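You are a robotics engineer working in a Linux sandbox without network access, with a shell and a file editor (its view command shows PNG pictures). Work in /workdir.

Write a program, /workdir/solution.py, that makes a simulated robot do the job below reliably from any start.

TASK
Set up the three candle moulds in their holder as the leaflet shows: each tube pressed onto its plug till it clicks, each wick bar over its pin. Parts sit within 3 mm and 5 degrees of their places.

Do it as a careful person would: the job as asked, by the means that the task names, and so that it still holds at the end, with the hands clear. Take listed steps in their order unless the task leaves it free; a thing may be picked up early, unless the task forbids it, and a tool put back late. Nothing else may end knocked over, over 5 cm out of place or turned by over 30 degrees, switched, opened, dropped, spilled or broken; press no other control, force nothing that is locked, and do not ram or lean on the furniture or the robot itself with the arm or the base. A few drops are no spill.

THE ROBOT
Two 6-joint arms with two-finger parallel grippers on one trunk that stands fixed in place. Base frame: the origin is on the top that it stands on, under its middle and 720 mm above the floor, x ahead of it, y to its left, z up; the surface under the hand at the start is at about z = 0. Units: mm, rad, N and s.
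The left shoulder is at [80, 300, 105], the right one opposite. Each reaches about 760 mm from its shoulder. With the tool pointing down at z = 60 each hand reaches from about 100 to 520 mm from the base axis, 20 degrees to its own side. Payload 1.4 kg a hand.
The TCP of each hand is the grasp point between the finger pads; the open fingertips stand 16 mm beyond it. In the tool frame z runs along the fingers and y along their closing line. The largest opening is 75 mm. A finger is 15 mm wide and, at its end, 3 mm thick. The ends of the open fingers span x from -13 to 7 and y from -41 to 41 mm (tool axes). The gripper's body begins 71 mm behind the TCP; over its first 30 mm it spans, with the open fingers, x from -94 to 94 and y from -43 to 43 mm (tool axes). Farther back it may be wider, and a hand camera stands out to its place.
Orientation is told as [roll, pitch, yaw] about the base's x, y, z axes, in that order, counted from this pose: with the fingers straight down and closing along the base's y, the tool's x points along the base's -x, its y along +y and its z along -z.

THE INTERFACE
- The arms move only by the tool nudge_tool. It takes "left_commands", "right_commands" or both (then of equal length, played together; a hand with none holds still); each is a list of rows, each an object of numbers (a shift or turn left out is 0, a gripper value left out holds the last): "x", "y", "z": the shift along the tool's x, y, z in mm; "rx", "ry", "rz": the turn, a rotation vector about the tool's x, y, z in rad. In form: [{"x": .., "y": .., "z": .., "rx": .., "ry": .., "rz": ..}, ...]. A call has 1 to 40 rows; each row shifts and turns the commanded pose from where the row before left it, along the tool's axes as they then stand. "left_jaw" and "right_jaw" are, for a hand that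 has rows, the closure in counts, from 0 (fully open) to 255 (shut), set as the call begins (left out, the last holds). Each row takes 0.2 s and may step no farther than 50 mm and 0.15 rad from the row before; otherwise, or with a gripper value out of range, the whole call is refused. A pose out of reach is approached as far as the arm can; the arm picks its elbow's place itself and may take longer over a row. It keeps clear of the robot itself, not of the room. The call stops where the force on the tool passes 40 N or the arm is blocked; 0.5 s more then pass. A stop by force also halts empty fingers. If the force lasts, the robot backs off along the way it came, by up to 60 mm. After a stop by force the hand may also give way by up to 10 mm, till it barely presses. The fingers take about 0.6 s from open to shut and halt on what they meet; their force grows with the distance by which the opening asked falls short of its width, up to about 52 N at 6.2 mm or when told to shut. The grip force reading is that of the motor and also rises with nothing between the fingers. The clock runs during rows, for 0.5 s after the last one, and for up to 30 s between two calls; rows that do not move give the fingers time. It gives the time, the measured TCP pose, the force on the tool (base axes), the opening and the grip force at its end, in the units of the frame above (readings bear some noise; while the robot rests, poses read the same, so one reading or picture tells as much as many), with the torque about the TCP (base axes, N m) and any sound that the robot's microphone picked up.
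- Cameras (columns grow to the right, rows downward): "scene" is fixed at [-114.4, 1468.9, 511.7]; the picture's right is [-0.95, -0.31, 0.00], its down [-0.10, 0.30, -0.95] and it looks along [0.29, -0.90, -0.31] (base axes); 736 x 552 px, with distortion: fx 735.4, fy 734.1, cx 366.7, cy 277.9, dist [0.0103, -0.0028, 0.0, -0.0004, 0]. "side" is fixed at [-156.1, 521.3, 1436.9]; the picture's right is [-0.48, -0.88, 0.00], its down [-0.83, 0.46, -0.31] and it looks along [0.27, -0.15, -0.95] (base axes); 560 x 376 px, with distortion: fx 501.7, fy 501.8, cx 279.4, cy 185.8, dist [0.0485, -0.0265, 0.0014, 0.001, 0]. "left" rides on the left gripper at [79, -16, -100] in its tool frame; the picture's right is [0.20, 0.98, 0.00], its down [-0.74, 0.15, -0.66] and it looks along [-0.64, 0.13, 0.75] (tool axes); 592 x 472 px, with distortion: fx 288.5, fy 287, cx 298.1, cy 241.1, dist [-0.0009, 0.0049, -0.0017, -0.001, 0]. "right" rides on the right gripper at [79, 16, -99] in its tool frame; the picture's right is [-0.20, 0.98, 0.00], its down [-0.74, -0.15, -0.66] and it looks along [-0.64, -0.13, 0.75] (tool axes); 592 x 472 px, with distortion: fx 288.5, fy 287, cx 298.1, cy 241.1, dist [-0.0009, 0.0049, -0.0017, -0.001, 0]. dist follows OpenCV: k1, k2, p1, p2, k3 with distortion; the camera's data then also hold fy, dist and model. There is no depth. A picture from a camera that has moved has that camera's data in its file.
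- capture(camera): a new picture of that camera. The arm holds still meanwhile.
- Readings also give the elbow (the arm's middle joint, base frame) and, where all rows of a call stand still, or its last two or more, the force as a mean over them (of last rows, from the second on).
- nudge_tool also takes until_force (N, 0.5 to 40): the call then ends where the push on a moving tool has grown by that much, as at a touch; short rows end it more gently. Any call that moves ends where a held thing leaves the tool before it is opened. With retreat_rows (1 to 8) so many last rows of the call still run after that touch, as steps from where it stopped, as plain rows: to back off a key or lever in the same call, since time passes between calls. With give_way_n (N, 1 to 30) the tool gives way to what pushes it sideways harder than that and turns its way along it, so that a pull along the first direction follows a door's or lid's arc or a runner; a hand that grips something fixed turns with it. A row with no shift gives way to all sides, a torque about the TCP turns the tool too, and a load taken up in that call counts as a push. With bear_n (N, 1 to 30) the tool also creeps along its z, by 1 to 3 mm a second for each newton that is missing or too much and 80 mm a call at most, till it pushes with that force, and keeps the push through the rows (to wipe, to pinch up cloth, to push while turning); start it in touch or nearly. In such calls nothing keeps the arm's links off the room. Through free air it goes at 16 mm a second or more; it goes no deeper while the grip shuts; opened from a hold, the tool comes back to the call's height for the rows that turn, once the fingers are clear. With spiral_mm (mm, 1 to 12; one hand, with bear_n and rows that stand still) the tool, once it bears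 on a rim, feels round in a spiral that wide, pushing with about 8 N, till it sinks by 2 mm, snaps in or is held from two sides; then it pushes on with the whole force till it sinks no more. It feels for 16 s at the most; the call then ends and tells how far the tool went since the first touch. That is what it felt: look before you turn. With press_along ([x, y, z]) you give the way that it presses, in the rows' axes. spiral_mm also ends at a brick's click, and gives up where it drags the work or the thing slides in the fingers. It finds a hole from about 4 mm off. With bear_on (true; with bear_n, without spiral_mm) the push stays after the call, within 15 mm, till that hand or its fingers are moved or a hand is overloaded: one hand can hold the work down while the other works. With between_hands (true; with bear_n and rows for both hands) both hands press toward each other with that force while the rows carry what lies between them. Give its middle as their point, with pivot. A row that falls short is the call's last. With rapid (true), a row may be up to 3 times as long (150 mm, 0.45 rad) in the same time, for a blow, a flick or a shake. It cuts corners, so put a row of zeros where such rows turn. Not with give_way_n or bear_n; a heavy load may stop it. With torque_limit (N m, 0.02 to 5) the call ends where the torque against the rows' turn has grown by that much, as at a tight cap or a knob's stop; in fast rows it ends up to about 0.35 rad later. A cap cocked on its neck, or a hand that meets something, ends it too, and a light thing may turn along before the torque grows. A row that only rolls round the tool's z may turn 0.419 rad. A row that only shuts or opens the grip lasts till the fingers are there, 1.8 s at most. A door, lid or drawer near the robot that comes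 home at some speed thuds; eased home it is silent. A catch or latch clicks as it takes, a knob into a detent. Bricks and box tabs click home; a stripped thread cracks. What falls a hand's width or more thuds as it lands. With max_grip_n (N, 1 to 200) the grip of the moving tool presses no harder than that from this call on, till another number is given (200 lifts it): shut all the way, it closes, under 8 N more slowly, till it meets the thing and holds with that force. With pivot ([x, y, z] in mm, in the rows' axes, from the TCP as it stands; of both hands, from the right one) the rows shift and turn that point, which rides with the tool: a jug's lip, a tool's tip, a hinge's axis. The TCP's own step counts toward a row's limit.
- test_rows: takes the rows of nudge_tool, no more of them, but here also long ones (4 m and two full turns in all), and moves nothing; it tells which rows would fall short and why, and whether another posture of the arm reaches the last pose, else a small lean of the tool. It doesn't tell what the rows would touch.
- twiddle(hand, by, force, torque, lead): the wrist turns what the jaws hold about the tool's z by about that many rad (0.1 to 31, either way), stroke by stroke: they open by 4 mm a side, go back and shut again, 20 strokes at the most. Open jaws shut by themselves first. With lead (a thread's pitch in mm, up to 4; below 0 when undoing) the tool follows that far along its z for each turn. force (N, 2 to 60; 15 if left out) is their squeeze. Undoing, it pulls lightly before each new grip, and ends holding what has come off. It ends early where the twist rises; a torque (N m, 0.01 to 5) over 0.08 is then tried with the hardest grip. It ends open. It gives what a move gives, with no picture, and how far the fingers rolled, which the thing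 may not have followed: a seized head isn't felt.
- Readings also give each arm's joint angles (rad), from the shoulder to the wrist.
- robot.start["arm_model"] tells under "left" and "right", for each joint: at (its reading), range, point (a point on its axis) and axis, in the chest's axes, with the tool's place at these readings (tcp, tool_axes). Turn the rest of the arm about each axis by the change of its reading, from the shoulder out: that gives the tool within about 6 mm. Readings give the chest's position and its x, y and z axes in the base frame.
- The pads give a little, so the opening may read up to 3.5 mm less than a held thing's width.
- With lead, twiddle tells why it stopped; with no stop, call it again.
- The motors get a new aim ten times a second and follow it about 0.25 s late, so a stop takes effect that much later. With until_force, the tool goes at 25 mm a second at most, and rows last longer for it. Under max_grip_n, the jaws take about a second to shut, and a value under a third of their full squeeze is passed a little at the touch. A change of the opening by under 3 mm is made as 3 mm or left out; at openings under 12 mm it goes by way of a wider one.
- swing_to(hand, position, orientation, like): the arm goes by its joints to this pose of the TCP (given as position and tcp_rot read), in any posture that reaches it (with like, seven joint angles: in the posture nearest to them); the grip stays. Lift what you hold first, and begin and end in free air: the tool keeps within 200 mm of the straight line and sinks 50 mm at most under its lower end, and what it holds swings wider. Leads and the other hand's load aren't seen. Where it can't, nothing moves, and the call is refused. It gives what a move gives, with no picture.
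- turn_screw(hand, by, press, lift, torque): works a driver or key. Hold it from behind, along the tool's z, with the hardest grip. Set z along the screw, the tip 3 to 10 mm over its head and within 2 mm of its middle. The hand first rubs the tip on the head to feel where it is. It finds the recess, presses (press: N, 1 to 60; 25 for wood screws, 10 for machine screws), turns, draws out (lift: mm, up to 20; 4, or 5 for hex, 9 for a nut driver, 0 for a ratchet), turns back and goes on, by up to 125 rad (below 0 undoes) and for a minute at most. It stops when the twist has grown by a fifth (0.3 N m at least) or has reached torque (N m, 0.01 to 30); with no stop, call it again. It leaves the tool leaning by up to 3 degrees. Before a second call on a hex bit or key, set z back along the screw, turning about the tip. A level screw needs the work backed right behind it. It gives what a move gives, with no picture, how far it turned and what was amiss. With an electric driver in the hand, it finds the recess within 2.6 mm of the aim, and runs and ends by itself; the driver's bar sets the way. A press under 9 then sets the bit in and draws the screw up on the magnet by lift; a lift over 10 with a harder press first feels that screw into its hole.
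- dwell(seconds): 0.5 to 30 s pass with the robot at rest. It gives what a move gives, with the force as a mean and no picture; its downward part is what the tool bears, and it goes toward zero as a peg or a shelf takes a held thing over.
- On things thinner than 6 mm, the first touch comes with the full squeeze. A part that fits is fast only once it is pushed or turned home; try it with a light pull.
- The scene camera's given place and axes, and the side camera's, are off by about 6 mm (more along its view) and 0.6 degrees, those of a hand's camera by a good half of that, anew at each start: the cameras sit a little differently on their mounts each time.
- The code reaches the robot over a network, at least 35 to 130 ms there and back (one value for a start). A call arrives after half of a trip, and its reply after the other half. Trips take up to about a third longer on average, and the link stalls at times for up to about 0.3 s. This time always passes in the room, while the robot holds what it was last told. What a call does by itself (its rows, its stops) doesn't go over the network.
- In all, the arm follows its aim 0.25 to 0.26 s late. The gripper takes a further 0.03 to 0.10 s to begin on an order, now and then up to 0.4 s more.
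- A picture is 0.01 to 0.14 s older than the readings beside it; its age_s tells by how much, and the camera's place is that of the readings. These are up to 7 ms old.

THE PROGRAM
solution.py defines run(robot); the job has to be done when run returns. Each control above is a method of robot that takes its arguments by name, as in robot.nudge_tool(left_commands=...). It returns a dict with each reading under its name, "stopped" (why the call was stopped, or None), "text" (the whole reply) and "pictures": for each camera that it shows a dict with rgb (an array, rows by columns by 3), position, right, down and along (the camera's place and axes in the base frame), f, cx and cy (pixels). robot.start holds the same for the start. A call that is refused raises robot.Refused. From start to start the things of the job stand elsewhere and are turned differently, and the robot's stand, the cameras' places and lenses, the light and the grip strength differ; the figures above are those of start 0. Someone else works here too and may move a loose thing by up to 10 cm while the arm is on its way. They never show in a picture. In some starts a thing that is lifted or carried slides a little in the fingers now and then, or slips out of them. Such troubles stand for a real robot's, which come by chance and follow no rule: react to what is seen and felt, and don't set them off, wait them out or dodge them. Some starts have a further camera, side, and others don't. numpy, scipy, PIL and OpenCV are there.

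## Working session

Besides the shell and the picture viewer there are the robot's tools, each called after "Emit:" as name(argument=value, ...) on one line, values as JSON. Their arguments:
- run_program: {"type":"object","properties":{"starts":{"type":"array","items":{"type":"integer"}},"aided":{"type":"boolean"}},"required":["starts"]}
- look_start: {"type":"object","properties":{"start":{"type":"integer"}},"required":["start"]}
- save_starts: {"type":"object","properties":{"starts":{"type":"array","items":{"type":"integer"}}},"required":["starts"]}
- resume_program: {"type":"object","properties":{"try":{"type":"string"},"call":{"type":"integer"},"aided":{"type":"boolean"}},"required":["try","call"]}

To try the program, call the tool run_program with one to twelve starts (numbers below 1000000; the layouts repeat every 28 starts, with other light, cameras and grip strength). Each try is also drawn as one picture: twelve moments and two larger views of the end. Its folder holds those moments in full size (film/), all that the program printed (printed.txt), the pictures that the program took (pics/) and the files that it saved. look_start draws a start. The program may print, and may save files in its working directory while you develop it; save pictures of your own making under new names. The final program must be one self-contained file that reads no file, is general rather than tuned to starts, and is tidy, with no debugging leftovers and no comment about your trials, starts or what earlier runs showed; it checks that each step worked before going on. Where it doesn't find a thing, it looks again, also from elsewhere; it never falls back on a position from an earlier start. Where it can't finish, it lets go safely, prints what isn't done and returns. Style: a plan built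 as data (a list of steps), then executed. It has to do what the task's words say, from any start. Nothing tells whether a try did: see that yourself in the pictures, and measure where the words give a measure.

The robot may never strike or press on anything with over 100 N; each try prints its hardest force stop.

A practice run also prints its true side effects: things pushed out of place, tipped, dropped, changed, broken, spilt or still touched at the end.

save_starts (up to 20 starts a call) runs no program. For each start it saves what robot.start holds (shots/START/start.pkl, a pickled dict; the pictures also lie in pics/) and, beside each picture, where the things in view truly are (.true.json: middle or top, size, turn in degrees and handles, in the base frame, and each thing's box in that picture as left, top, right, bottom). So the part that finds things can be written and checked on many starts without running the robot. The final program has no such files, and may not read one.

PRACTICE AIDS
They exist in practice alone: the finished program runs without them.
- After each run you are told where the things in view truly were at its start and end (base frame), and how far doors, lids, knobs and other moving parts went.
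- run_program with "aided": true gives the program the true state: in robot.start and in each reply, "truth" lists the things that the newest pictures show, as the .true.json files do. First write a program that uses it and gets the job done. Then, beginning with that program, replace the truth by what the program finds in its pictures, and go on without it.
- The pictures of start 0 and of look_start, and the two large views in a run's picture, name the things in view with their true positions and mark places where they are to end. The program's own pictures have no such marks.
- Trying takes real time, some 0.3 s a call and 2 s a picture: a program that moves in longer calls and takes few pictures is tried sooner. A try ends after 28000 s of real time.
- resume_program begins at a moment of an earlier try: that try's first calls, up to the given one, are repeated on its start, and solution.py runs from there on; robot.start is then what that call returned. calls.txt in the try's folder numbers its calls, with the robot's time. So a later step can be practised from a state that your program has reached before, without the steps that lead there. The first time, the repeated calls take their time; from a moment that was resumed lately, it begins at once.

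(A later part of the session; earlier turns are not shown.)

View /workdir/pics/a.png

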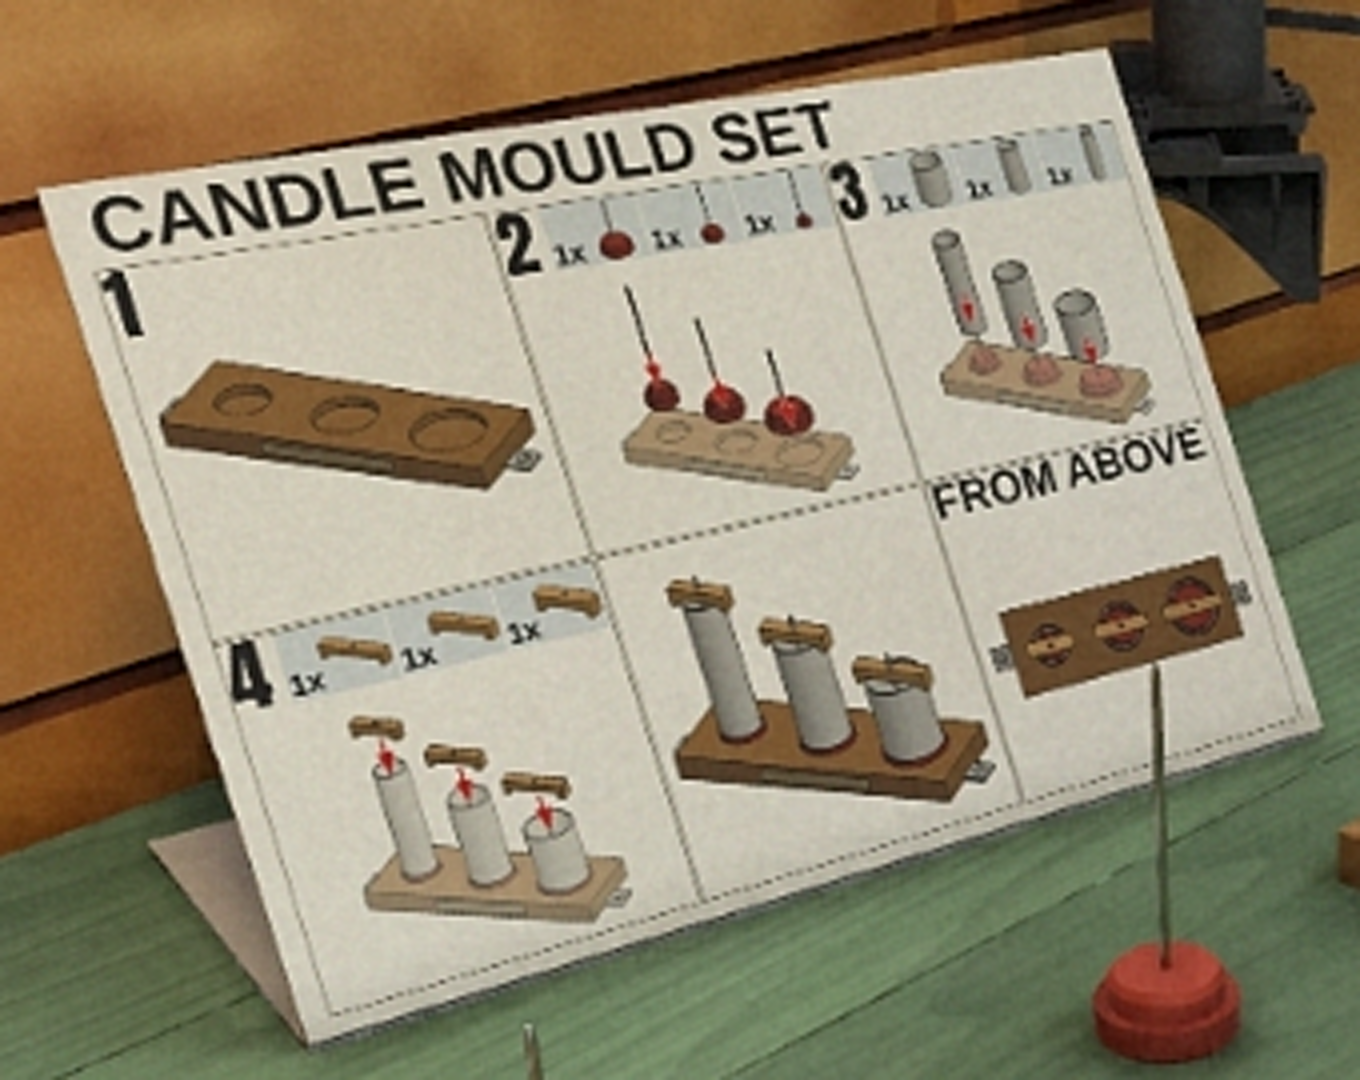

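View /workdir/pics/b.png

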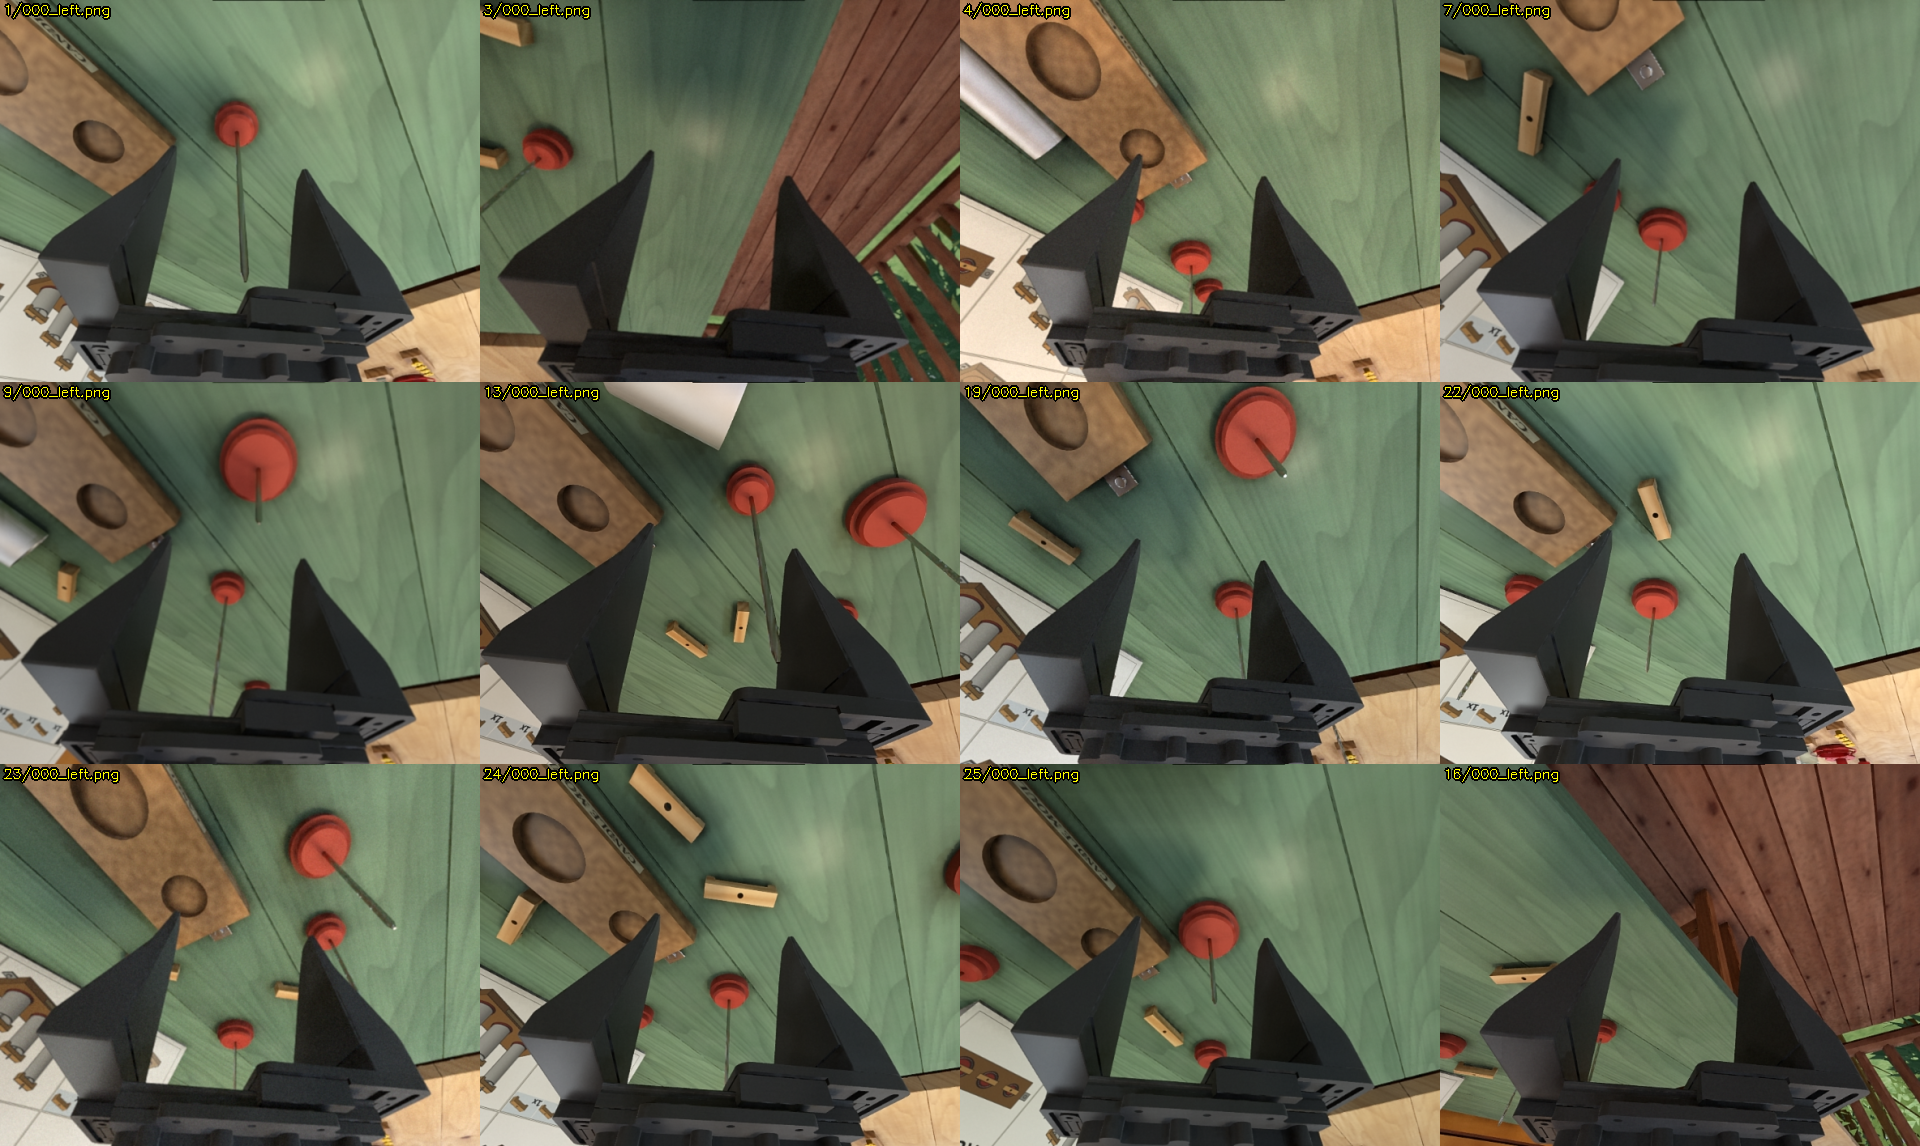

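```bash
cd /workdir; cat > dev/k0.py <<'E'
import pickle,numpy as np,os
from scipy.spatial.transform import Rotation as Ro
np.set_printoptions(precision=3,suppress=True,linewidth=150)
R0=np.diag([-1.,1,-1])
def rot(r): return Ro.from_euler('xyz',r).as_matrix()@R0
for s in [0,1,2,3,4,7,13,16]:
    st=pickle.load(open(f'shots/{s}/start.pkl','rb'))
    for h in ['left','right']:
        R=rot(st[h+'_tcp_rot']);p=np.array(st[h+'_position']);c=st['pictures'][h]
        m=st['arm_model'][h]
        print(s,h,R.T@(c['position']-p),R.T@c['along'],R.T@c['right'],c['f'],c['fy'],c['cx'],c['cy'],c['dist'], np.abs(np.array(m['tool_axes']).T-R).max().round(4))
st=pickle.load(open(f'shots/0/start.pkl','rb'))
for h in ['left','right']:
    m=st['arm_model'][h]
    P=np.array(m['point']);A=np.array(m['axis']);at=np.array(m['at'])
    # zero pose
    q=np.array([0,0,0,np.pi/2,np.pi/2,np.pi/2,0])
    R=np.eye(3);t=np.zeros(3)
    for i in range(7):
        if i==2: continue
        print(h,i,R@P[i]+t,R@A[i])
        Ri=Ro.from_rotvec(A[i]/np.linalg.norm(A[i])*(q[i]-at[i])).as_matrix()
        t=R@(P[i]-Ri@P[i])+t;R=R@Ri
    print(R@np.array(m['tcp'])+t);print(R@np.array(m['tool_axes']).T)
E
python3 dev/k0.py; python3 -c "import cv2,scipy,numpy;print(cv2.__version__,scipy.__version__,numpy.__version__)"; pip list 2>/dev/null | head -40; which gcc cc g++
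```

```text
0 left [ 79.551 -16.062 -99.444] [-0.644  0.134  0.753] [ 0.204  0.979 -0.001] 288.5 287.0 298.1 241.1 [-0.001  0.005 -0.002 -0.001  0.   ] 0.0007
0 right [ 79.818  16.48  -99.239] [-0.644 -0.132  0.754] [-0.202  0.979 -0.001] 288.5 287.0 298.1 241.1 [-0.001  0.005 -0.002 -0.001  0.   ] 0.0004
1 left [ 79.066 -16.486 -99.49 ] [-0.643  0.134  0.754] [ 0.203  0.979 -0.001] 288.5 287.0 298.1 241.1 [-0.001  0.005 -0.002 -0.001  0.   ] 0.0004
1 right [ 78.617  15.795 -99.278] [-0.643 -0.133  0.754] [-0.203  0.979 -0.001] 288.5 287.0 298.1 241.1 [-0.001  0.005 -0.002 -0.001  0.   ] 0.0008
2 left [ 79.384 -16.015 -99.446] [-0.642  0.133  0.755] [ 0.202  0.979 -0.   ] 288.5 287.0 298.1 241.1 [-0.001  0.005 -0.002 -0.001  0.   ] 0.0005
2 right [ 79.705  16.513 -99.227] [-0.643 -0.134  0.754] [-0.204  0.979 -0.001] 288.5 287.0 298.1 241.1 [-0.001  0.005 -0.002 -0.001  0.   ] 0.0007
3 left [ 79.176 -16.304 -99.159] [-0.643  0.134  0.755] [0.204 0.979 0.   ] 288.5 287.0 298.1 241.1 [-0.001  0.005 -0.002 -0.001  0.   ] 0.0004
3 right [ 79.577  16.352 -99.179] [-0.643 -0.133  0.754] [-0.201  0.98   0.001] 288.5 287.0 298.1 241.1 [-0.001  0.005 -0.002 -0.001  0.   ] 0.0006
4 left [ 77.228 -14.975 -96.978] [-0.642  0.133  0.755] [0.203 0.979 0.   ] 288.5 287.0 298.1 241.1 [-0.001  0.005 -0.002 -0.001  0.   ] 0.0008
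4 right [ 79.114  17.318 -99.298] [-0.642 -0.132  0.755] [-0.203  0.979 -0.001] 288.5 287.0 298.1 241.1 [-0.001  0.005 -0.002 -0.001  0.   ] 0.0015
7 left [ 79.249 -16.563 -99.387] [-0.643  0.134  0.754] [0.205 0.979 0.001] 288.5 287.0 298.1 241.1 [-0.001  0.005 -0.002 -0.001  0.   ] 0.0006
7 right [ 79.554  16.93  -99.186] [-0.643 -0.133  0.754] [-0.202  0.979  0.001] 288.5 287.0 298.1 241.1 [-0.001  0.005 -0.002 -0.001  0.   ] 0.0005
13 left [ 78.637 -16.242 -99.329] [-0.644  0.132  0.753] [0.2  0.98 0.  ] 288.5 287.0 298.1 241.1 [-0.001  0.005 -0.002 -0.001  0.   ] 0.001
13 right [ 78.734  17.192 -99.031] [-0.644 -0.136  0.753] [-0.206  0.979  0.001] 288.5 287.0 298.1 241.1 [-0.001  0.005 -0.002 -0.001  0.   ] 0.0008
16 left [ 78.619 -16.361 -99.259] [-0.642  0.132  0.755] [0.203 0.979 0.002] 288.5 287.0 298.1 241.1 [-0.001  0.005 -0.002 -0.001  0.   ] 0.001
16 right [ 79.829  16.437 -98.326] [-0.642 -0.134  0.755] [-0.203  0.979  0.   ] 288.5 287.0 298.1 241.1 [-0.001  0.005 -0.002 -0.001  0.   ] 0.0008
left 0 [ 60.  300.  -40.9] [ 0.  0. -1.]
left 1 [ 80.001 299.971   0.   ] [0. 1. 0.]
left 3 [ 80.02  299.942 264.055] [0. 1. 0.]
left 4 [325.041 299.998 323.991] [ 0.  1. -0.]
left 5 [364.527 299.924 250.062] [ 1. -0. -0.]
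left 6 [325.031 299.989 214.774] [-0.  0.  1.]
[280.998 299.945  83.684]
[[-1.  0.  0.]
 [ 0.  1. -0.]
 [ 0.  0. -1.]]
right 0 [  60.  -300.   -40.9] [0. 0. 1.]
right 1 [  80.001 -299.933    0.   ] [0. 1. 0.]
right 3 [  80.017 -300.005  264.039] [ 0.  1. -0.]
right 4 [ 325.013 -299.973  324.082] [ 0.  1. -0.]
right 5 [ 364.438 -300.019  250.023] [-1.  0.  0.]
right 6 [ 324.963 -300.034  214.722] [-0.  0. -1.]
[ 280.994 -300.014   83.72 ]
[[-1. -0. -0.]
 [-0.  1.  0.]
 [ 0.  0. -1.]]
4.12.0 1.16.1 2.3.5which: no gcc in (/usr/local/sbin:/usr/local/bin:/usr/sbin:/usr/bin:/sbin:/bin)
which: no cc in (/usr/local/sbin:/usr/local/bin:/usr/sbin:/usr/bin:/sbin:/bin)
which: no g++ in (/usr/local/sbin:/usr/local/bin:/usr/sbin:/usr/bin:/sbin:/bin)
```

```bash
cd /workdir; cat > dev/kin.py <<'E'
import numpy as np
from scipy.spatial.transform import Rotation as Ro
DOWN = np.diag([-1., 1., -1.])
SIDE = {'left': 1., 'right': -1.}
UPPER, FORE, FORE_BEND = 264.05, np.hypot(245., 60.), np.arctan2(60., 245.)
WRIST, TCP_OFF = 74., np.array([44., 0., 166.3])
LO = np.array([-2.58309, -1.53589, 0.03491, -1.53589, 0.03491, -2.05949])
HI = np.array([3.01942, 2.05949, 3.05433, 1.53589, 3.10669, 2.05949])
def rx(a): c,s=np.cos(a),np.sin(a); return np.array([[1,0,0],[0,c,-s],[0,s,c]])
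def ry(a): c,s=np.cos(a),np.sin(a); return np.array([[c,0,s],[0,1,0],[-s,0,c]])
def rz(a): c,s=np.cos(a),np.sin(a); return np.array([[c,-s,0],[s,c,0],[0,0,1]])
def pose(R,p):
    T=np.eye(4);T[:3,:3]=R;T[:3,3]=p;return T
def chain(hand,q):
    s=SIDE[hand]
    base=np.array([60.,300.*s,105.])
    R1=rz(-s*q[0]); sh=base+R1@[20.,0,0]
    R2=R1@ry(q[1]); el=sh+R2@[0,0,UPPER]
    R3=R2@ry(q[2]-np.pi/2); w4=el+R3@[245.,0,60.]
    R4=R3@ry(q[3]-np.pi/2); w=w4+R4@[0,0,-WRIST]
    R5=R4@rx(s*(q[4]-np.pi/2)); R6=R5@rz(s*q[5])@DOWN
    pts=np.array([base,sh,el,w4,w,w]); axes=np.array([[0,0,-s],R1[:,1],R1[:,1],R1[:,1],s*R4[:,0],s*R5[:,2]])
    return pose(R6,w+R6@TCP_OFF),pts,axes
def fk(hand,q): return chain(hand,q)[0]
def ik(hand,T):
    s=SIDE[hand];R=T[:3,:3]
    w=T[:3,3]-R@TCP_OFF-[60.,300.*s,105.]
    az=np.arctan2(w[1],w[0])
    M=rz(-az)@R@DOWN
    a5=np.arcsin(np.clip(-M[1,2],-1,1)); pitch=np.arctan2(M[0,2],M[2,2]); a6=np.arctan2(M[1,0],M[1,1])
    r=np.hypot(w[0],w[1])-20+WRIST*np.sin(pitch); h=w[2]+WRIST*np.cos(pitch)
    d=np.hypot(r,h); c=(d*d-UPPER**2-FORE**2)/(2*UPPER*FORE)
    if abs(c)>1: return None
    bend=np.arccos(c)
    q2=np.arctan2(r,h)-np.arctan2(FORE*np.sin(bend),UPPER+FORE*np.cos(bend))
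    q3=bend+FORE_BEND
    return np.array([-s*az,q2,q3,pitch+np.pi-q2-q3,np.pi/2+s*a5,s*a6])
def margin(q): return -1. if q is None else float(np.minimum(q-LO,HI-q).min())
if __name__=='__main__':
    import pickle
    np.set_printoptions(precision=3,suppress=True,linewidth=170)
    for s in [0,2]:
        st=pickle.load(open(f'shots/{s}/start.pkl','rb'))
        for h in SIDE:
            q=np.array(st['arm_model'][h]['at'])[[0,1,3,4,5,6]]
            T=fk(h,q);print(T[:3,3],st[h+'_position'],Ro.from_matrix(T[:3,:3]@DOWN).as_euler('xyz'),st[h+'_tcp_rot'],ik(h,T)-q)
    q=np.array([.3,.2,1.5,.5,1.0,.7]);print(ik('right',fk('right',q))-q,ik('left',fk('left',q))-q)
    # least outward tilt as function of radius and height
    for z in [10,30,60,100,130,160,190,220,250,280,310]:
        row=[]
        for r in range(150,760,50):
            ok=[t for t in range(-60,111,5) if margin(ik('left',pose(ry(-np.radians(t))@DOWN,[60+r,300,z])))>0.03]
            row.append(f'{min(ok):3d}..{max(ok):3d}' if ok else '   --   ')
        print(z,*row,sep=' |')
    print(list(range(150,760,50)))
E
python3 dev/kin.py
```

```text
[396.815 295.162 112.577] [396.6, 295.1, 112.6] [-0.009  0.017  0.003] [-0.009, 0.018, 0.003] [ 0.  0. -0. -0.  0.  0.]
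[ 396.907 -296.081  119.435] [396.8, -296.1, 119.3] [ 0.005  0.033 -0.012] [0.005, 0.033, -0.012] [ 0.  0.  0. -0.  0.  0.]
[188.007 629.446 110.362] [188.0, 629.4, 110.4] [0.012 0.008 0.005] [0.012, 0.007, 0.005] [ 0. -0.  0.  0.  0.  0.]
[ 396.065 -295.314  120.364] [396.2, -295.2, 120.4] [ 0.01   0.035 -0.006] [0.009, 0.035, -0.005] [ 0.  0. -0.  0.  0.  0.]
[ 0.  0.  0.  0.  0. -0.] [ 0.  0.  0.  0.  0. -0.]
10 |-55.. 45 |-45.. 50 |-35.. 55 |-25.. 65 |-20.. 75 |-10.. 80 |  0.. 80 | 10.. 85 | 20.. 90 | 30.. 95 | 45..105 | 55..110 | 75..110
30 |-50.. 50 |-40.. 55 |-30.. 60 |-25.. 65 |-15.. 80 |-10.. 80 |  0.. 85 | 10.. 90 | 25.. 90 | 35..100 | 45..105 | 60..110 | 75..110
60 |-40.. 50 |-30.. 65 |-25.. 65 |-20.. 70 |-10.. 85 | -5.. 85 |  5.. 90 | 15.. 90 | 25.. 95 | 35..100 | 45..105 | 60..110 | 75..110
100 |-25.. 55 |-20.. 70 |-15.. 75 |-10.. 80 | -5.. 90 |  0.. 90 | 10.. 95 | 20.. 95 | 30..100 | 40..105 | 50..110 | 65..110 | 80..110
130 |-10.. 60 |-10.. 70 |-10.. 80 | -5.. 85 |  0.. 95 |  5.. 95 | 15.. 95 | 20..100 | 30..105 | 45..105 | 55..110 | 65..110 | 80..110
160 |  0.. 65 |  0.. 75 |  0.. 90 |  0.. 90 |  5..100 | 10..100 | 20..100 | 25..105 | 35..105 | 45..110 | 55..110 | 70..110 | 85..110
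190 | 15.. 70 | 10.. 80 |  5.. 95 | 10..100 | 10..105 | 15..105 | 20..105 | 30..105 | 40..110 | 50..110 | 60..110 | 70..110 | 90..110
220 | 20.. 75 | 15.. 85 | 15..105 | 15..105 | 20..110 | 20..110 | 25..110 | 35..110 | 45..110 | 55..110 | 65..110 | 75..110 | 90..110
250 | 30.. 75 | 25.. 90 | 20..110 | 20..110 | 25..110 | 25..110 | 30..110 | 40..110 | 50..110 | 60..110 | 70..110 | 80..110 | 95..110
280 | 40.. 75 | 30..100 | 30..110 | 30..110 | 30..110 | 35..110 | 40..110 | 45..110 | 55..110 | 60..110 | 70..110 | 85..110 |105..110
310 | 45.. 75 | 40..105 | 35..110 | 35..110 | 35..110 | 40..110 | 45..110 | 50..110 | 60..110 | 65..110 | 75..110 | 90..110 |110..110
[150, 200, 250, 300, 350, 400, 450, 500, 550, 600, 650, 700, 750]
```

```bash
cd /workdir; sed '/^if __name__/,$d' dev/kin.py > dev/kin_core.py; cat > dev/ex1.py <<'E'
import time,pickle
np.set_printoptions(precision=3,suppress=True,linewidth=170)
def read_pose(r,h): return pose(Ro.from_euler('xyz',r[h+'_tcp_rot']).as_matrix()@DOWN,r[h+'_position'])
def rows_to(A,B,step=40,turn=0.12):
    d=np.linalg.norm(B[:3,3]-A[:3,3]);w=Ro.from_matrix(A[:3,:3].T@B[:3,:3]).as_rotvec()
    n=max(1,int(np.ceil(max(d/step,np.linalg.norm(w)/turn))));rows=[];R=A[:3,:3]
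    for k in range(n):
        s=R.T@(B[:3,3]-A[:3,3])/n
        rows.append(dict(zip(['x','y','z','rx','ry','rz'],map(float,[*s,*(w/n)]))));R=R@Ro.from_rotvec(w/n).as_matrix()
    return rows
def run(robot):
    print([a for a in dir(robot) if not a.startswith('_')])
    print(robot.start.get('truth'))
    log=[]
    h='left';cmd=read_pose(robot.start,h)
    def note(tag,r):
        T=read_pose(r,h)
        print(tag,'clock',r['clock'],'err',T[:3,3]-cmd[:3,3],np.degrees(Ro.from_matrix(T[:3,:3]@cmd[:3,:3].T).as_rotvec()),'F',r[h+'_ft_force'],r['stopped'],list(r.get('pictures',{})))
        log.append((tag,cmd.copy(),{k:v for k,v in r.items() if k!='pictures'}))
    def go(T):
        nonlocal cmd
        t=time.time();r=robot.nudge_tool(left_commands=rows_to(cmd,T));cmd=T;note('go %.1f'%(time.time()-t),r);return r
    r=robot.nudge_tool(left_commands=[{}]*3);note('still',r);print(r['text'])
    r=go(pose(ry(-.35)@DOWN,[400,295,230]));print(r['text'])
    r=robot.nudge_tool(left_commands=[{}]*3);note('still',r)
    r=robot.dwell(seconds=1);note('dwell',r);print(r['text'])
    t=time.time();r=robot.capture(camera='left');print(time.time()-t,r['text'],list(r))
    for az,tilt,roll,p in [(-.6,.3,0,[330,120,230]),(-.6,.1,0,[330,120,160]),(-.6,0,0,[340,130,100]),(-.6,0,0,[340,130,60]),(-.6,0,.9,[340,130,70]),(-.6,0,-.9,[340,130,70]),(-.9,0,0,[290,0,140]),(-.9,0,0,[290,0,90]),(-.9,0,1.3,[290,0,90]),(-.9,0,-1.,[290,0,90]),(-.9,0,0,[290,0,140]),(-.3,0,0,[267,235,120]),(-.3,0,0,[267,235,50]),(-.3,.3,1.4,[267,235,60]),(-.3,.3,0,[300,235,230]),(0,.6,0,[450,240,250])]:
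        go(pose(rz(az)@ry(-tilt)@rz(roll)@DOWN,p))
        r=robot.capture(camera='left');note('cap',r)
    print(robot.test_rows(left_commands=[{'z':-300}])['text'])
    r=robot.swing_to(hand='left',position=[400,295,230],orientation=[0,-.35,0]);cmd=pose(ry(-.35)@DOWN,[400,295,230]);note('swing',r);print(r['text'])
    pickle.dump(log,open('log.pkl','wb'))
E
cat dev/kin_core.py dev/ex1.py > solution.py
```

```text
(no output)
```

Emit:
run_program(starts=[4], aided=true)

```text
start 4: the program crashed; ended at 8 s after 7 calls; force stops 0; side effects: none; picture: runs/004_start4/film.png
truly, at the start (base frame, mm): slim mould plug middle [522.0, 232.0, 84.0], turned -51.0 degrees; short wick bar middle [85.0, 123.0, 9.0], turned -15.0 degrees; middle mould plug middle [692.0, 373.0, 69.0], turned 131.0 degrees; middle wick bar middle [142.0, 199.0, 9.0], turned 67.0 degrees; stout mould plug middle [605.0, 326.0, 54.0], turned 175.0 degrees; long wick bar middle [267.0, 235.0, 9.0], turned -161.0 degrees; slim mould tube middle [399.0, 119.0, 18.0], turned -138.0 degrees; middle mould tube middle [292.0, -6.0, 23.0], turned 150.0 degrees; stout mould tube middle [188.0, -89.0, 27.0], turned -7.0 degrees; leaflet middle [703.0, 111.0, 133.0], turned -126.0 degrees
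truly, at the end (base frame, mm): slim mould plug middle [522.0, 232.0, 84.0], turned -51.0 degrees; short wick bar middle [85.0, 123.0, 9.0], turned -15.0 degrees; middle mould plug middle [692.0, 373.0, 69.0], turned 131.0 degrees; middle wick bar middle [142.0, 199.0, 9.0], turned 67.0 degrees; stout mould plug middle [605.0, 326.0, 54.0], turned 175.0 degrees; long wick bar middle [267.0, 235.0, 9.0], turned -161.0 degrees; slim mould tube middle [399.0, 119.0, 18.0], turned -138.0 degrees; middle mould tube middle [292.0, -6.0, 23.0], turned 150.0 degrees; stout mould tube middle [188.0, -89.0, 27.0], turned -7.0 degrees; leaflet middle [703.0, 111.0, 133.0], turned -126.0 degrees
.1]
left_tcp_rot: [-0.009, -0.337, 0.002]
left_ft_force: [2.9, -0.6, 1.3]
left_torque: [0.01, 0.04, 0.07]
left_opening: 75.0
left_gripper_force: 0.1
left_joint angles: [0.009, 0.195, 0.0, 1.201, 1.408, 1.567, 0.01]
left_elbow: [131.0, 299.1, 364.0]
right_position: [395.8, -295.5, 119.1]
right_tcp_rot: [0.008, 0.036, -0.005]
right_ft_force: [0.2, 0.0, -0.3]
right_torque: [-0.01, -0.02, 0.02]
right_opening: 75.0
right_gripper_force: 0.0
right_joint angles: [0.007, 0.461, 0.0, 1.286, 1.431, 1.562, 0.012]
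right_elbow: [197.1, -299.3, 341.9]
left joints allow a turn about the tool's z of: [2.094, -2.094]
chest position: [0.1, 0.2, 105.0]
chest axes: [[1.0, 0.0, 0.0], [0.0, 1.0, 0.0], [0.0, 0.0, 1.0]]
still clock 3.9 err [ 0.   0.6 -5.8] [-0.378  0.744 -0.02 ] F [0.6, 0.2, -0.6] None []
dwell clock 5.5 err [ 0.   0.6 -5.7] [-0.378  0.744 -0.02 ] F [0.5, -2.1, -0.8] None []
clock: 5.5
left_position: [400.0, 295.6, 224.3]
left_tcp_rot: [-0.007, -0.337, 0.002]
left_ft_force: [0.5, -2.1, -0.8]
left_mean force: [0.56, -0.12, -0.94]
left_torque: [-0.02, -0.04, 0.02]
left_opening: 75.0
left_gripper_force: 0.0
left_joint angles: [0.01, 0.195, 0.0, 1.201, 1.408, 1.567, 0.01]
left_elbow: [131.0, 299.1, 364.0]
right_position: [395.8, -295.5, 119.1]
right_tcp_rot: [0.009, 0.038, -0.005]
right_ft_force: [-0.1, 0.3, 0.6]
right_mean force: [0.02, 0.16, 0.06]
right_torque: [-0.02, -0.01, 0.02]
right_opening: 75.0
right_gripper_force: 0.0
right_joint angles: [0.007, 0.461, 0.0, 1.286, 1.431, 1.562, 0.012]
right_elbow: [197.1, -299.3, 341.9]
chest position: [0.1, 0.2, 105.0]
chest axes: [[1.0, 0.0, 0.0], [0.0, 1.0, 0.0], [0.0, 0.0, 1.0]]
0.9083757400512695 taken ['stopped', 'text', 'taken', 'truth', 'pictures']
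go 1.3 clock 7.4 err [0.5 0.8 0.7] [-0.263 -0.583  0.55 ] F [-2.2, 2.5, -2.1] None []
Traceback (most recent call last):
  File "solution.py", line 68, in run
    r=robot.capture(camera='left');note('cap',r)
                                   ~~~~^^^^^^^^^
  File "solution.py", line 55, in note
    T=read_pose(r,h)
  File "solution.py", line 41, in read_pose
    def read_pose(r,h): return pose(Ro.from_euler('xyz',r[h+'_tcp_rot']).as_matrix()@DOWN,r[h+'_position'])
                                                        ~^^^^^^^^^^^^^^
KeyError: 'left_tcp_rot'
```

```bash
cd /workdir; ls runs runs/*/ | head -60
```

```text
runs:
002_start1
004_start4

runs/002_start1/:
pics

runs/004_start4/:
calls.txt
film
film.png
pics
printed.txt
solution.py
```

```bash
cd /workdir; head -c 5000 runs/004_start4/printed.txt; cat runs/004_start4/calls.txt; ls runs/004_start4/pics runs/004_start4/film
```

```text
['Refused', 'start']
[{'name': 'slim mould plug', 'centre': [522.0, 232.0, 84.0], 'size': [40.0, 40.0, 167.0], 'yaw': -51.0, 'tilt': 0, 'foot_top_z': [0.0, 167.0]}, {'name': 'short wick bar', 'centre': [85.0, 123.0, 9.0], 'size': [54.0, 14.0, 17.0], 'yaw': -15.0, 'tilt': 0, 'foot_top_z': [0.0, 17.0]}, {'name': 'middle mould plug', 'centre': [692.0, 373.0, 69.0], 'size': [50.0, 50.0, 137.0], 'yaw': 131.0, 'tilt': 0, 'foot_top_z': [0.0, 137.0]}, {'name': 'middle wick bar', 'centre': [142.0, 199.0, 9.0], 'size': [64.0, 14.0, 17.0], 'yaw': 67.0, 'tilt': 0, 'foot_top_z': [0.0, 17.0]}, {'name': 'stout mould plug', 'centre': [605.0, 326.0, 54.0], 'size': [60.0, 60.0, 107.0], 'yaw': 175.0, 'tilt': 0, 'foot_top_z': [0.0, 107.0]}, {'name': 'long wick bar', 'centre': [267.0, 235.0, 9.0], 'size': [74.0, 14.0, 17.0], 'yaw': -161.0, 'tilt': 0, 'foot_top_z': [0.0, 17.0]}, {'name': 'slim mould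 tube', 'centre': [399.0, 119.0, 18.0], 'size': [35.0, 35.0, 130.0], 'yaw': -138.0, 'tilt': 90, 'foot_top_z': [0.0, 35.0]}, {'name': 'middle mould tube', 'centre': [292.0, -6.0, 23.0], 'size': [45.0, 45.0, 100.0], 'yaw': 150.0, 'tilt': 90, 'foot_top_z': [0.0, 45.0]}, {'name': 'stout mould tube', 'centre': [188.0, -89.0, 27.0], 'size': [55.0, 55.0, 70.0], 'yaw': -7.0, 'tilt': 90, 'foot_top_z': [0.0, 55.0]}, {'name': 'leaflet', 'centre': [703.0, 111.0, 133.0], 'size': [420.0, 193.0, 265.0], 'yaw': -126.0, 'tilt': 0, 'foot_top_z': [0.0, 265.0]}]
still clock 1.2 err [ 0.1 -0.2 -0.1] [-0.057 -0.     0.001] F [1.0, 0.2, 0.1] None []
clock: 1.2
left_position: [398.3, 295.1, 114.7]
left_tcp_rot: [-0.008, 0.012, 0.004]
left_ft_force: [1.0, 0.2, 0.1]
left_mean force: [-0.09, -0.19, -0.09]
left_torque: [-0.03, -0.03, 0.01]
left_opening: 75.0
left_gripper_force: 0.1
left_joint angles: [0.009, 0.443, 0.0, 1.325, 1.386, 1.562, 0.012]
left_elbow: [193.1, 298.9, 344.1]
right_position: [395.8, -295.5, 119.1]
right_tcp_rot: [0.008, 0.036, -0.005]
right_ft_force: [0.4, 0.6, -0.6]
right_mean force: [-0.25, -0.02, 0.13]
right_torque: [-0.03, 0.0, 0.04]
right_opening: 75.0
right_gripper_force: 0.1
right_joint angles: [0.009, 0.461, 0.0, 1.286, 1.431, 1.562, 0.012]
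right_elbow: [197.1, -299.3, 341.9]
left joints allow a turn about the tool's z of: [2.094, -2.094]
chest position: [0.1, 0.2, 105.0]
chest axes: [[1.0, 0.0, 0.0], [0.0, 1.0, 0.0], [0.0, 0.0, 1.0]]
go 0.9 clock 2.6 err [-0.1  0.7 -5.9] [-0.486  0.744 -0.059] F [2.9, -0.6, 1.3] None []
clock: 2.6
left_position: [399.9, 295.7, 224.1]
left_tcp_rot: [-0.009, -0.337, 0.002]
left_ft_force: [2.9, -0.6, 1.3]
left_torque: [0.01, 0.04, 0.07]
left_opening: 75.0
left_gripper_force: 0.1
left_joint angles: [0.009, 0.195, 0.0, 1.201, 1.408, 1.567, 0.01]
left_elbow: [131.0, 299.1, 364.0]
right_position: [395.8, -295.5, 119.1]
right_tcp_rot: [0.008, 0.036, -0.005]
right_ft_force: [0.2, 0.0, -0.3]
right_torque: [-0.01, -0.02, 0.02]
right_opening: 75.0
right_gripper_force: 0.0
right_joint angles: [0.007, 0.461, 0.0, 1.286, 1.431, 1.562, 0.012]
right_elbow: [197.1, -299.3, 341.9]
left joints allow a turn about the tool's z of: [2.094, -2.094]
chest position: [0.1, 0.2, 105.0]
chest axes: [[1.0, 0.0, 0.0], [0.0, 1.0, 0.0], [0.0, 0.0, 1.0]]
still clock 3.9 err [ 0.   0.6 -5.8] [-0.378  0.744 -0.02 ] F [0.6, 0.2, -0.6] None []
dwell clock 5.5 err [ 0.   0.6 -5.7] [-0.378  0.744 -0.02 ] F [0.5, -2.1, -0.8] None []
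clock: 5.5
left_position: [400.0, 295.6, 224.3]
left_tcp_rot: [-0.007, -0.337, 0.002]
left_ft_force: [0.5, -2.1, -0.8]
left_mean force: [0.56, -0.12, -0.94]
left_torque: [-0.02, -0.04, 0.02]
left_opening: 75.0
left_gripper_force: 0.0
left_joint angles: [0.01, 0.195, 0.0, 1.201, 1.408, 1.567, 0.01]
left_elbow: [131.0, 299.1, 364.0]
right_position: [395.8, -295.5, 119.1]
right_tcp_rot: [0.009, 0.038, -0.005]
right_ft_force: [-0.1, 0.3, 0.6]
right_mean force: [0.02, 0.16, 0.06]
right_torque: [-0.02, -0.01, 0.02]
right_opening: 75.0
right_gripper_force: 0.0
right_joint angles: [0.007, 0.461, 0.0, 1.286, 1.431, 1.562, 0.012]
right_elbow: [197.1, -299.3, 341.9]
chest position: [0.1, 0.2, 105.0]
chest axes: [[1.0, 0.0, 0.0], [0.0, 1.0, 0.0], [0.0, 0.0, 1.0]]
0.9083757400512695 taken ['stopped', 'text', 'taken', 'truth', 'pictures']
go 1.3 clock 7.4 err [0.5 0.8 0.7] [-0.263 -0.583  0.55 ] F [-2.2, 2.5, -2.1] None []
Traceback (most recent call last):
  File "solution.py", line 68, in run
    r=robot.capture(camera='left');note('cap',r)
                                   ~~~~^^^^^^^^^
  File "solution.py", line 55, in note
    T=read_pose(r,h)
  File "solution.py", line 41, in read_pose
    def read_pose(r,h): return pose(Ro.from_euler('xyz',r[h+'_tcp_rot']).as_matrix()@DOWN,r[h+'_position'])
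                                                        ~^^^^^^^^^^^^^^
KeyError: 'left_tcp_rot'
1 1.2 s nudge_tool
2 2.6 s nudge_tool
3 3.9 s nudge_tool
4 5.5 s dwell
5 5.6 s capture
6 7.4 s nudge_tool
7 7.5 s capture
runs/004_start4/film:
00_0s.png
01_0s.png
02_0s.png
03_5s.png
04_5s.png
05_5s.png
06_5s.png
07_5s.png
08_5s.png
09_8s.png
10_8s.png
11_8s.png

runs/004_start4/pics:
000_left.json
000_left.png
000_right.json
000_right.png
000_scene.json
000_scene.png
000_side.json
000_side.png
006_left.json
006_left.png
008_left.json
008_left.png
```

View /workdir/runs/004_start4/film.png

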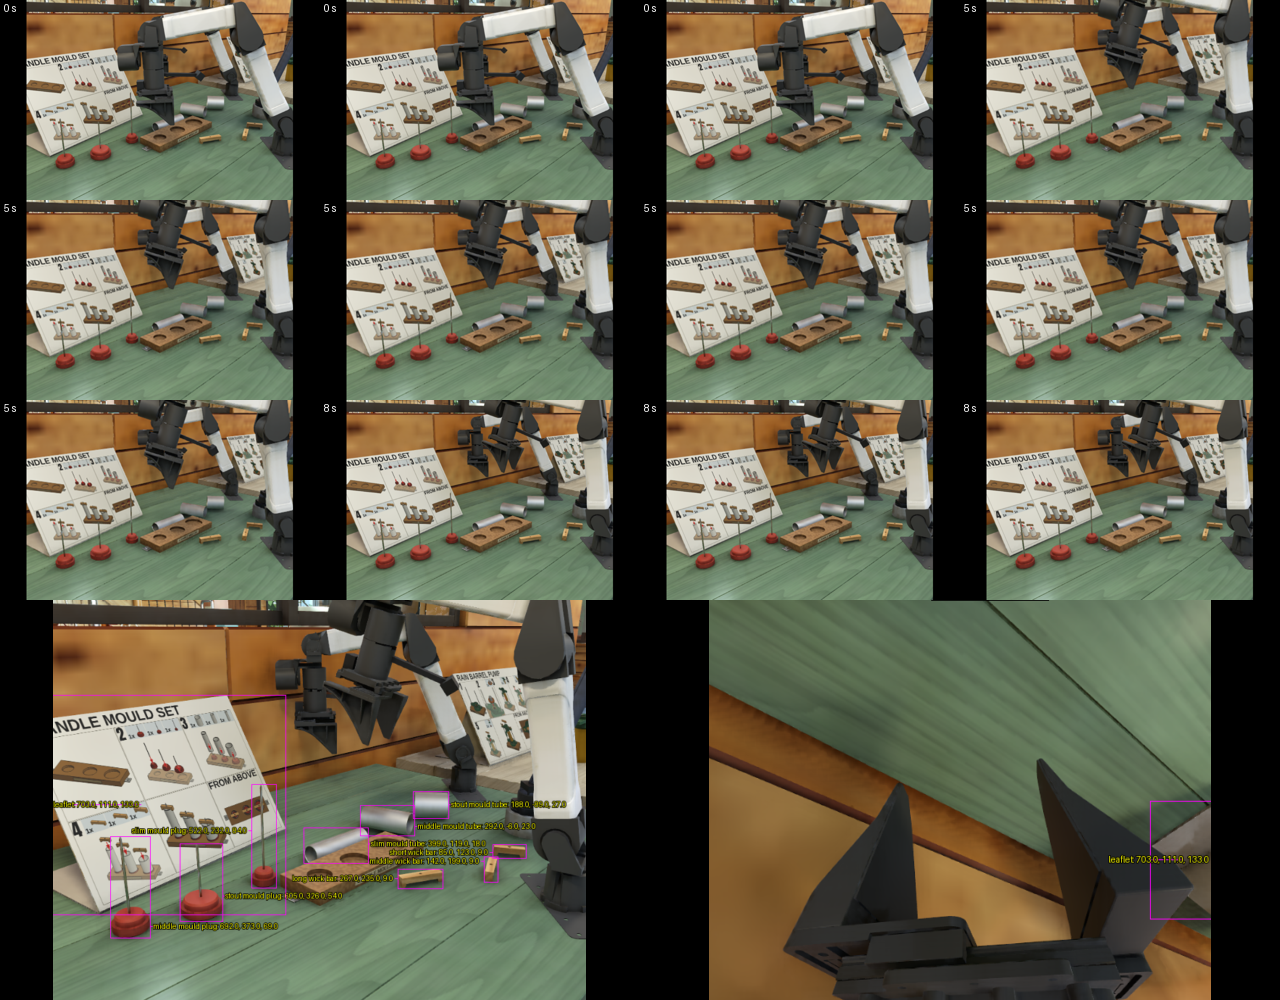

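```bash
cd /workdir; cat > dev/exlib.py <<'E'
import time,pickle
np.set_printoptions(precision=2,suppress=True,linewidth=170)
def read_pose(r,h): return pose(Ro.from_euler('xyz',r[h+'_tcp_rot']).as_matrix()@DOWN,r[h+'_position'])
def row(A,B):
    s=A[:3,:3].T@(B[:3,3]-A[:3,3]);w=Ro.from_matrix(A[:3,:3].T@B[:3,:3]).as_rotvec()
    return dict(zip(['x','y','z','rx','ry','rz'],map(float,[*s,*w])))
def line(A,B,step=40,turn=0.12):
    d=np.linalg.norm(B[:3,3]-A[:3,3]);w=Ro.from_matrix(A[:3,:3].T@B[:3,:3]).as_rotvec()
    n=max(1,int(np.ceil(max(d/step,np.linalg.norm(w)/turn))))
    return [pose(A[:3,:3]@Ro.from_rotvec(w*k/n).as_matrix(),A[:3,3]+(B[:3,3]-A[:3,3])*k/n) for k in range(1,n+1)]
class Ex:
    def __init__(s,robot):
        s.robot=robot;s.cmd={h:read_pose(robot.start,h) for h in SIDE};s.log=[];s.last=robot.start;s.n=0
        s.log.append(('start',None,None,robot.start))
    def note(s,tag,h,r,quiet=False):
        T=read_pose(r,h);cmd=s.cmd[h];s.last=r
        if not quiet: print(s.n,tag,h,'t',r['clock'],'p',T[:3,3],'err',T[:3,3]-cmd[:3,3],np.degrees(Ro.from_matrix(T[:3,:3]@cmd[:3,:3].T).as_rotvec()),'F',r[h+'_ft_force'],'op',r[h+'_opening'],r[h+'_gripper_force'],r['stopped'],r.get('sound',''))
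        s.log.append((tag,h,cmd.copy(),r))
    def path(s,h,P,tag='go',quiet=False,**kw):
        P=[s.cmd[h]]+P
        rows=[row(a,b) for a,b in zip(P,P[1:])]
        for i in range(0,len(rows),40):
            r=s.robot.nudge_tool(**{h+'_commands':rows[i:i+40]},**kw);s.n+=1
        s.cmd[h]=P[-1];s.note(tag,h,r,quiet);return r
    def go(s,h,T,step=40,still=1,**kw): return s.path(h,line(s.cmd[h],T,step)+[T]*still,**kw)
    def goj(s,h,T,**kw):
        a=ik(h,s.cmd[h]);b=ik(h,T);n=1
        while True:
            P=[fk(h,a+(b-a)*k/n) for k in range(n+1)]
            rr=[row(x,y) for x,y in zip(P,P[1:])]
            if all(np.linalg.norm([r['x'],r['y'],r['z']])<45 and np.linalg.norm([r['rx'],r['ry'],r['rz']])<.14 for r in rr): break
            n+=1
        return s.path(h,P[1:]+[T],**kw)
    def cap(s,c):
        r=s.robot.capture(camera=c);s.n+=1;s.log.append(('cap',c,{k:v for k,v in s.last.items() if k!='pictures'},r));return r
    def save(s): pickle.dump(s.log,open('log.pkl','wb'))
E
cat > dev/ex1.py <<'E'
def run(robot):
    e=Ex(robot);h='left'
    e.go(h,pose(ry(-.35)@DOWN,[400,295,230]));e.cap(h);e.cap('scene');e.cap('side')
    for az,tilt,roll,p in [(-.6,.3,0,[330,120,230]),(-.6,.1,0,[330,120,160]),(-.6,0,0,[340,130,100]),(-.6,0,0,[340,130,60]),(-.6,0,.9,[340,130,70]),(-.6,0,-.9,[340,130,70]),(-.9,0,0,[290,0,120]),(-.9,0,0,[290,0,80]),(-.9,0,1.3,[290,0,80]),(-.9,0,-1.,[290,0,80]),(-.9,.5,-1.,[290,0,80]),(-.9,0,0,[290,0,130]),(-.3,0,0,[267,235,120]),(-.3,0,0,[267,235,50]),(-.3,.0,1.4,[267,235,50]),(-.3,0,-1.4,[267,235,50]),(-.3,.3,0,[300,235,230]),(0,.4,0,[440,240,120]),(0,.6,0,[470,240,90]),(0,.8,0,[470,240,160]),(0,.8,0,[440,240,260])]:
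        e.goj(h,pose(rz(az)@ry(-tilt)@rz(roll)@DOWN,p),quiet=True);e.cap(h)
    for R in [rz(0)@ry(-1.2),ry(-.6)@rz(1.57),ry(-.6)@rz(-1.57),ry(-.3)@rx(1.3)]:
        e.goj(h,pose(R@DOWN,[450,480,280]),quiet=True);e.cap('scene')
    rng=np.random.default_rng(0);n=0
    e.goj(h,pose(ry(-.5)@DOWN,[380,200,240]))
    Cm=np.array([79,-16,-99.]);al=np.array([-.643,.133,.754])
    while n<50:
        q=rng.uniform(LO+.05,HI-.05);T=fk(h,q);c=T[:3,3]+T[:3,:3]@Cm;d=np.array([345,135,20])-c;dist=np.linalg.norm(d)
        dt=T[:3,:3].T@d/dist
        if dt@np.array([-.45,.1,.887])<.95 or dist>380 or T[2,3]<90 or c[2]<90 or chain(h,q)[1][3:,2].min()<150: continue
        a=ik(h,e.cmd[h]);ok=True
        for k in np.linspace(0,1,15):
            U,pts,_=chain(h,a+(q-a)*k)
            P=np.array([[0,0,16],[79,-16,-99],[-44,94,-71],[-44,-94,-71],[-94,0,-71],[-44,0,-166],[0,40,0],[0,-40,0]])@U[:3,:3].T+U[:3,3]
            if P[:,2].min()<70 or ((np.hypot(P[:,0]-522,P[:,1]-232)<70)&(P[:,2]<210)).any() or (P[:,0]*.8-P[:,1]*.6>400).any() or np.hypot(P[:,0],P[:,1]).min()<150 or np.hypot(P[:,0]-60,P[:,1]-300).min()<130 or P[:,0].max()>560: ok=False;break
        if not ok: continue
        n+=1;e.goj(h,T);e.cap(h)
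    e.save()
E
cat dev/kin_core.py dev/exlib.py dev/ex1.py > solution.py
```

```text
(no output)
```

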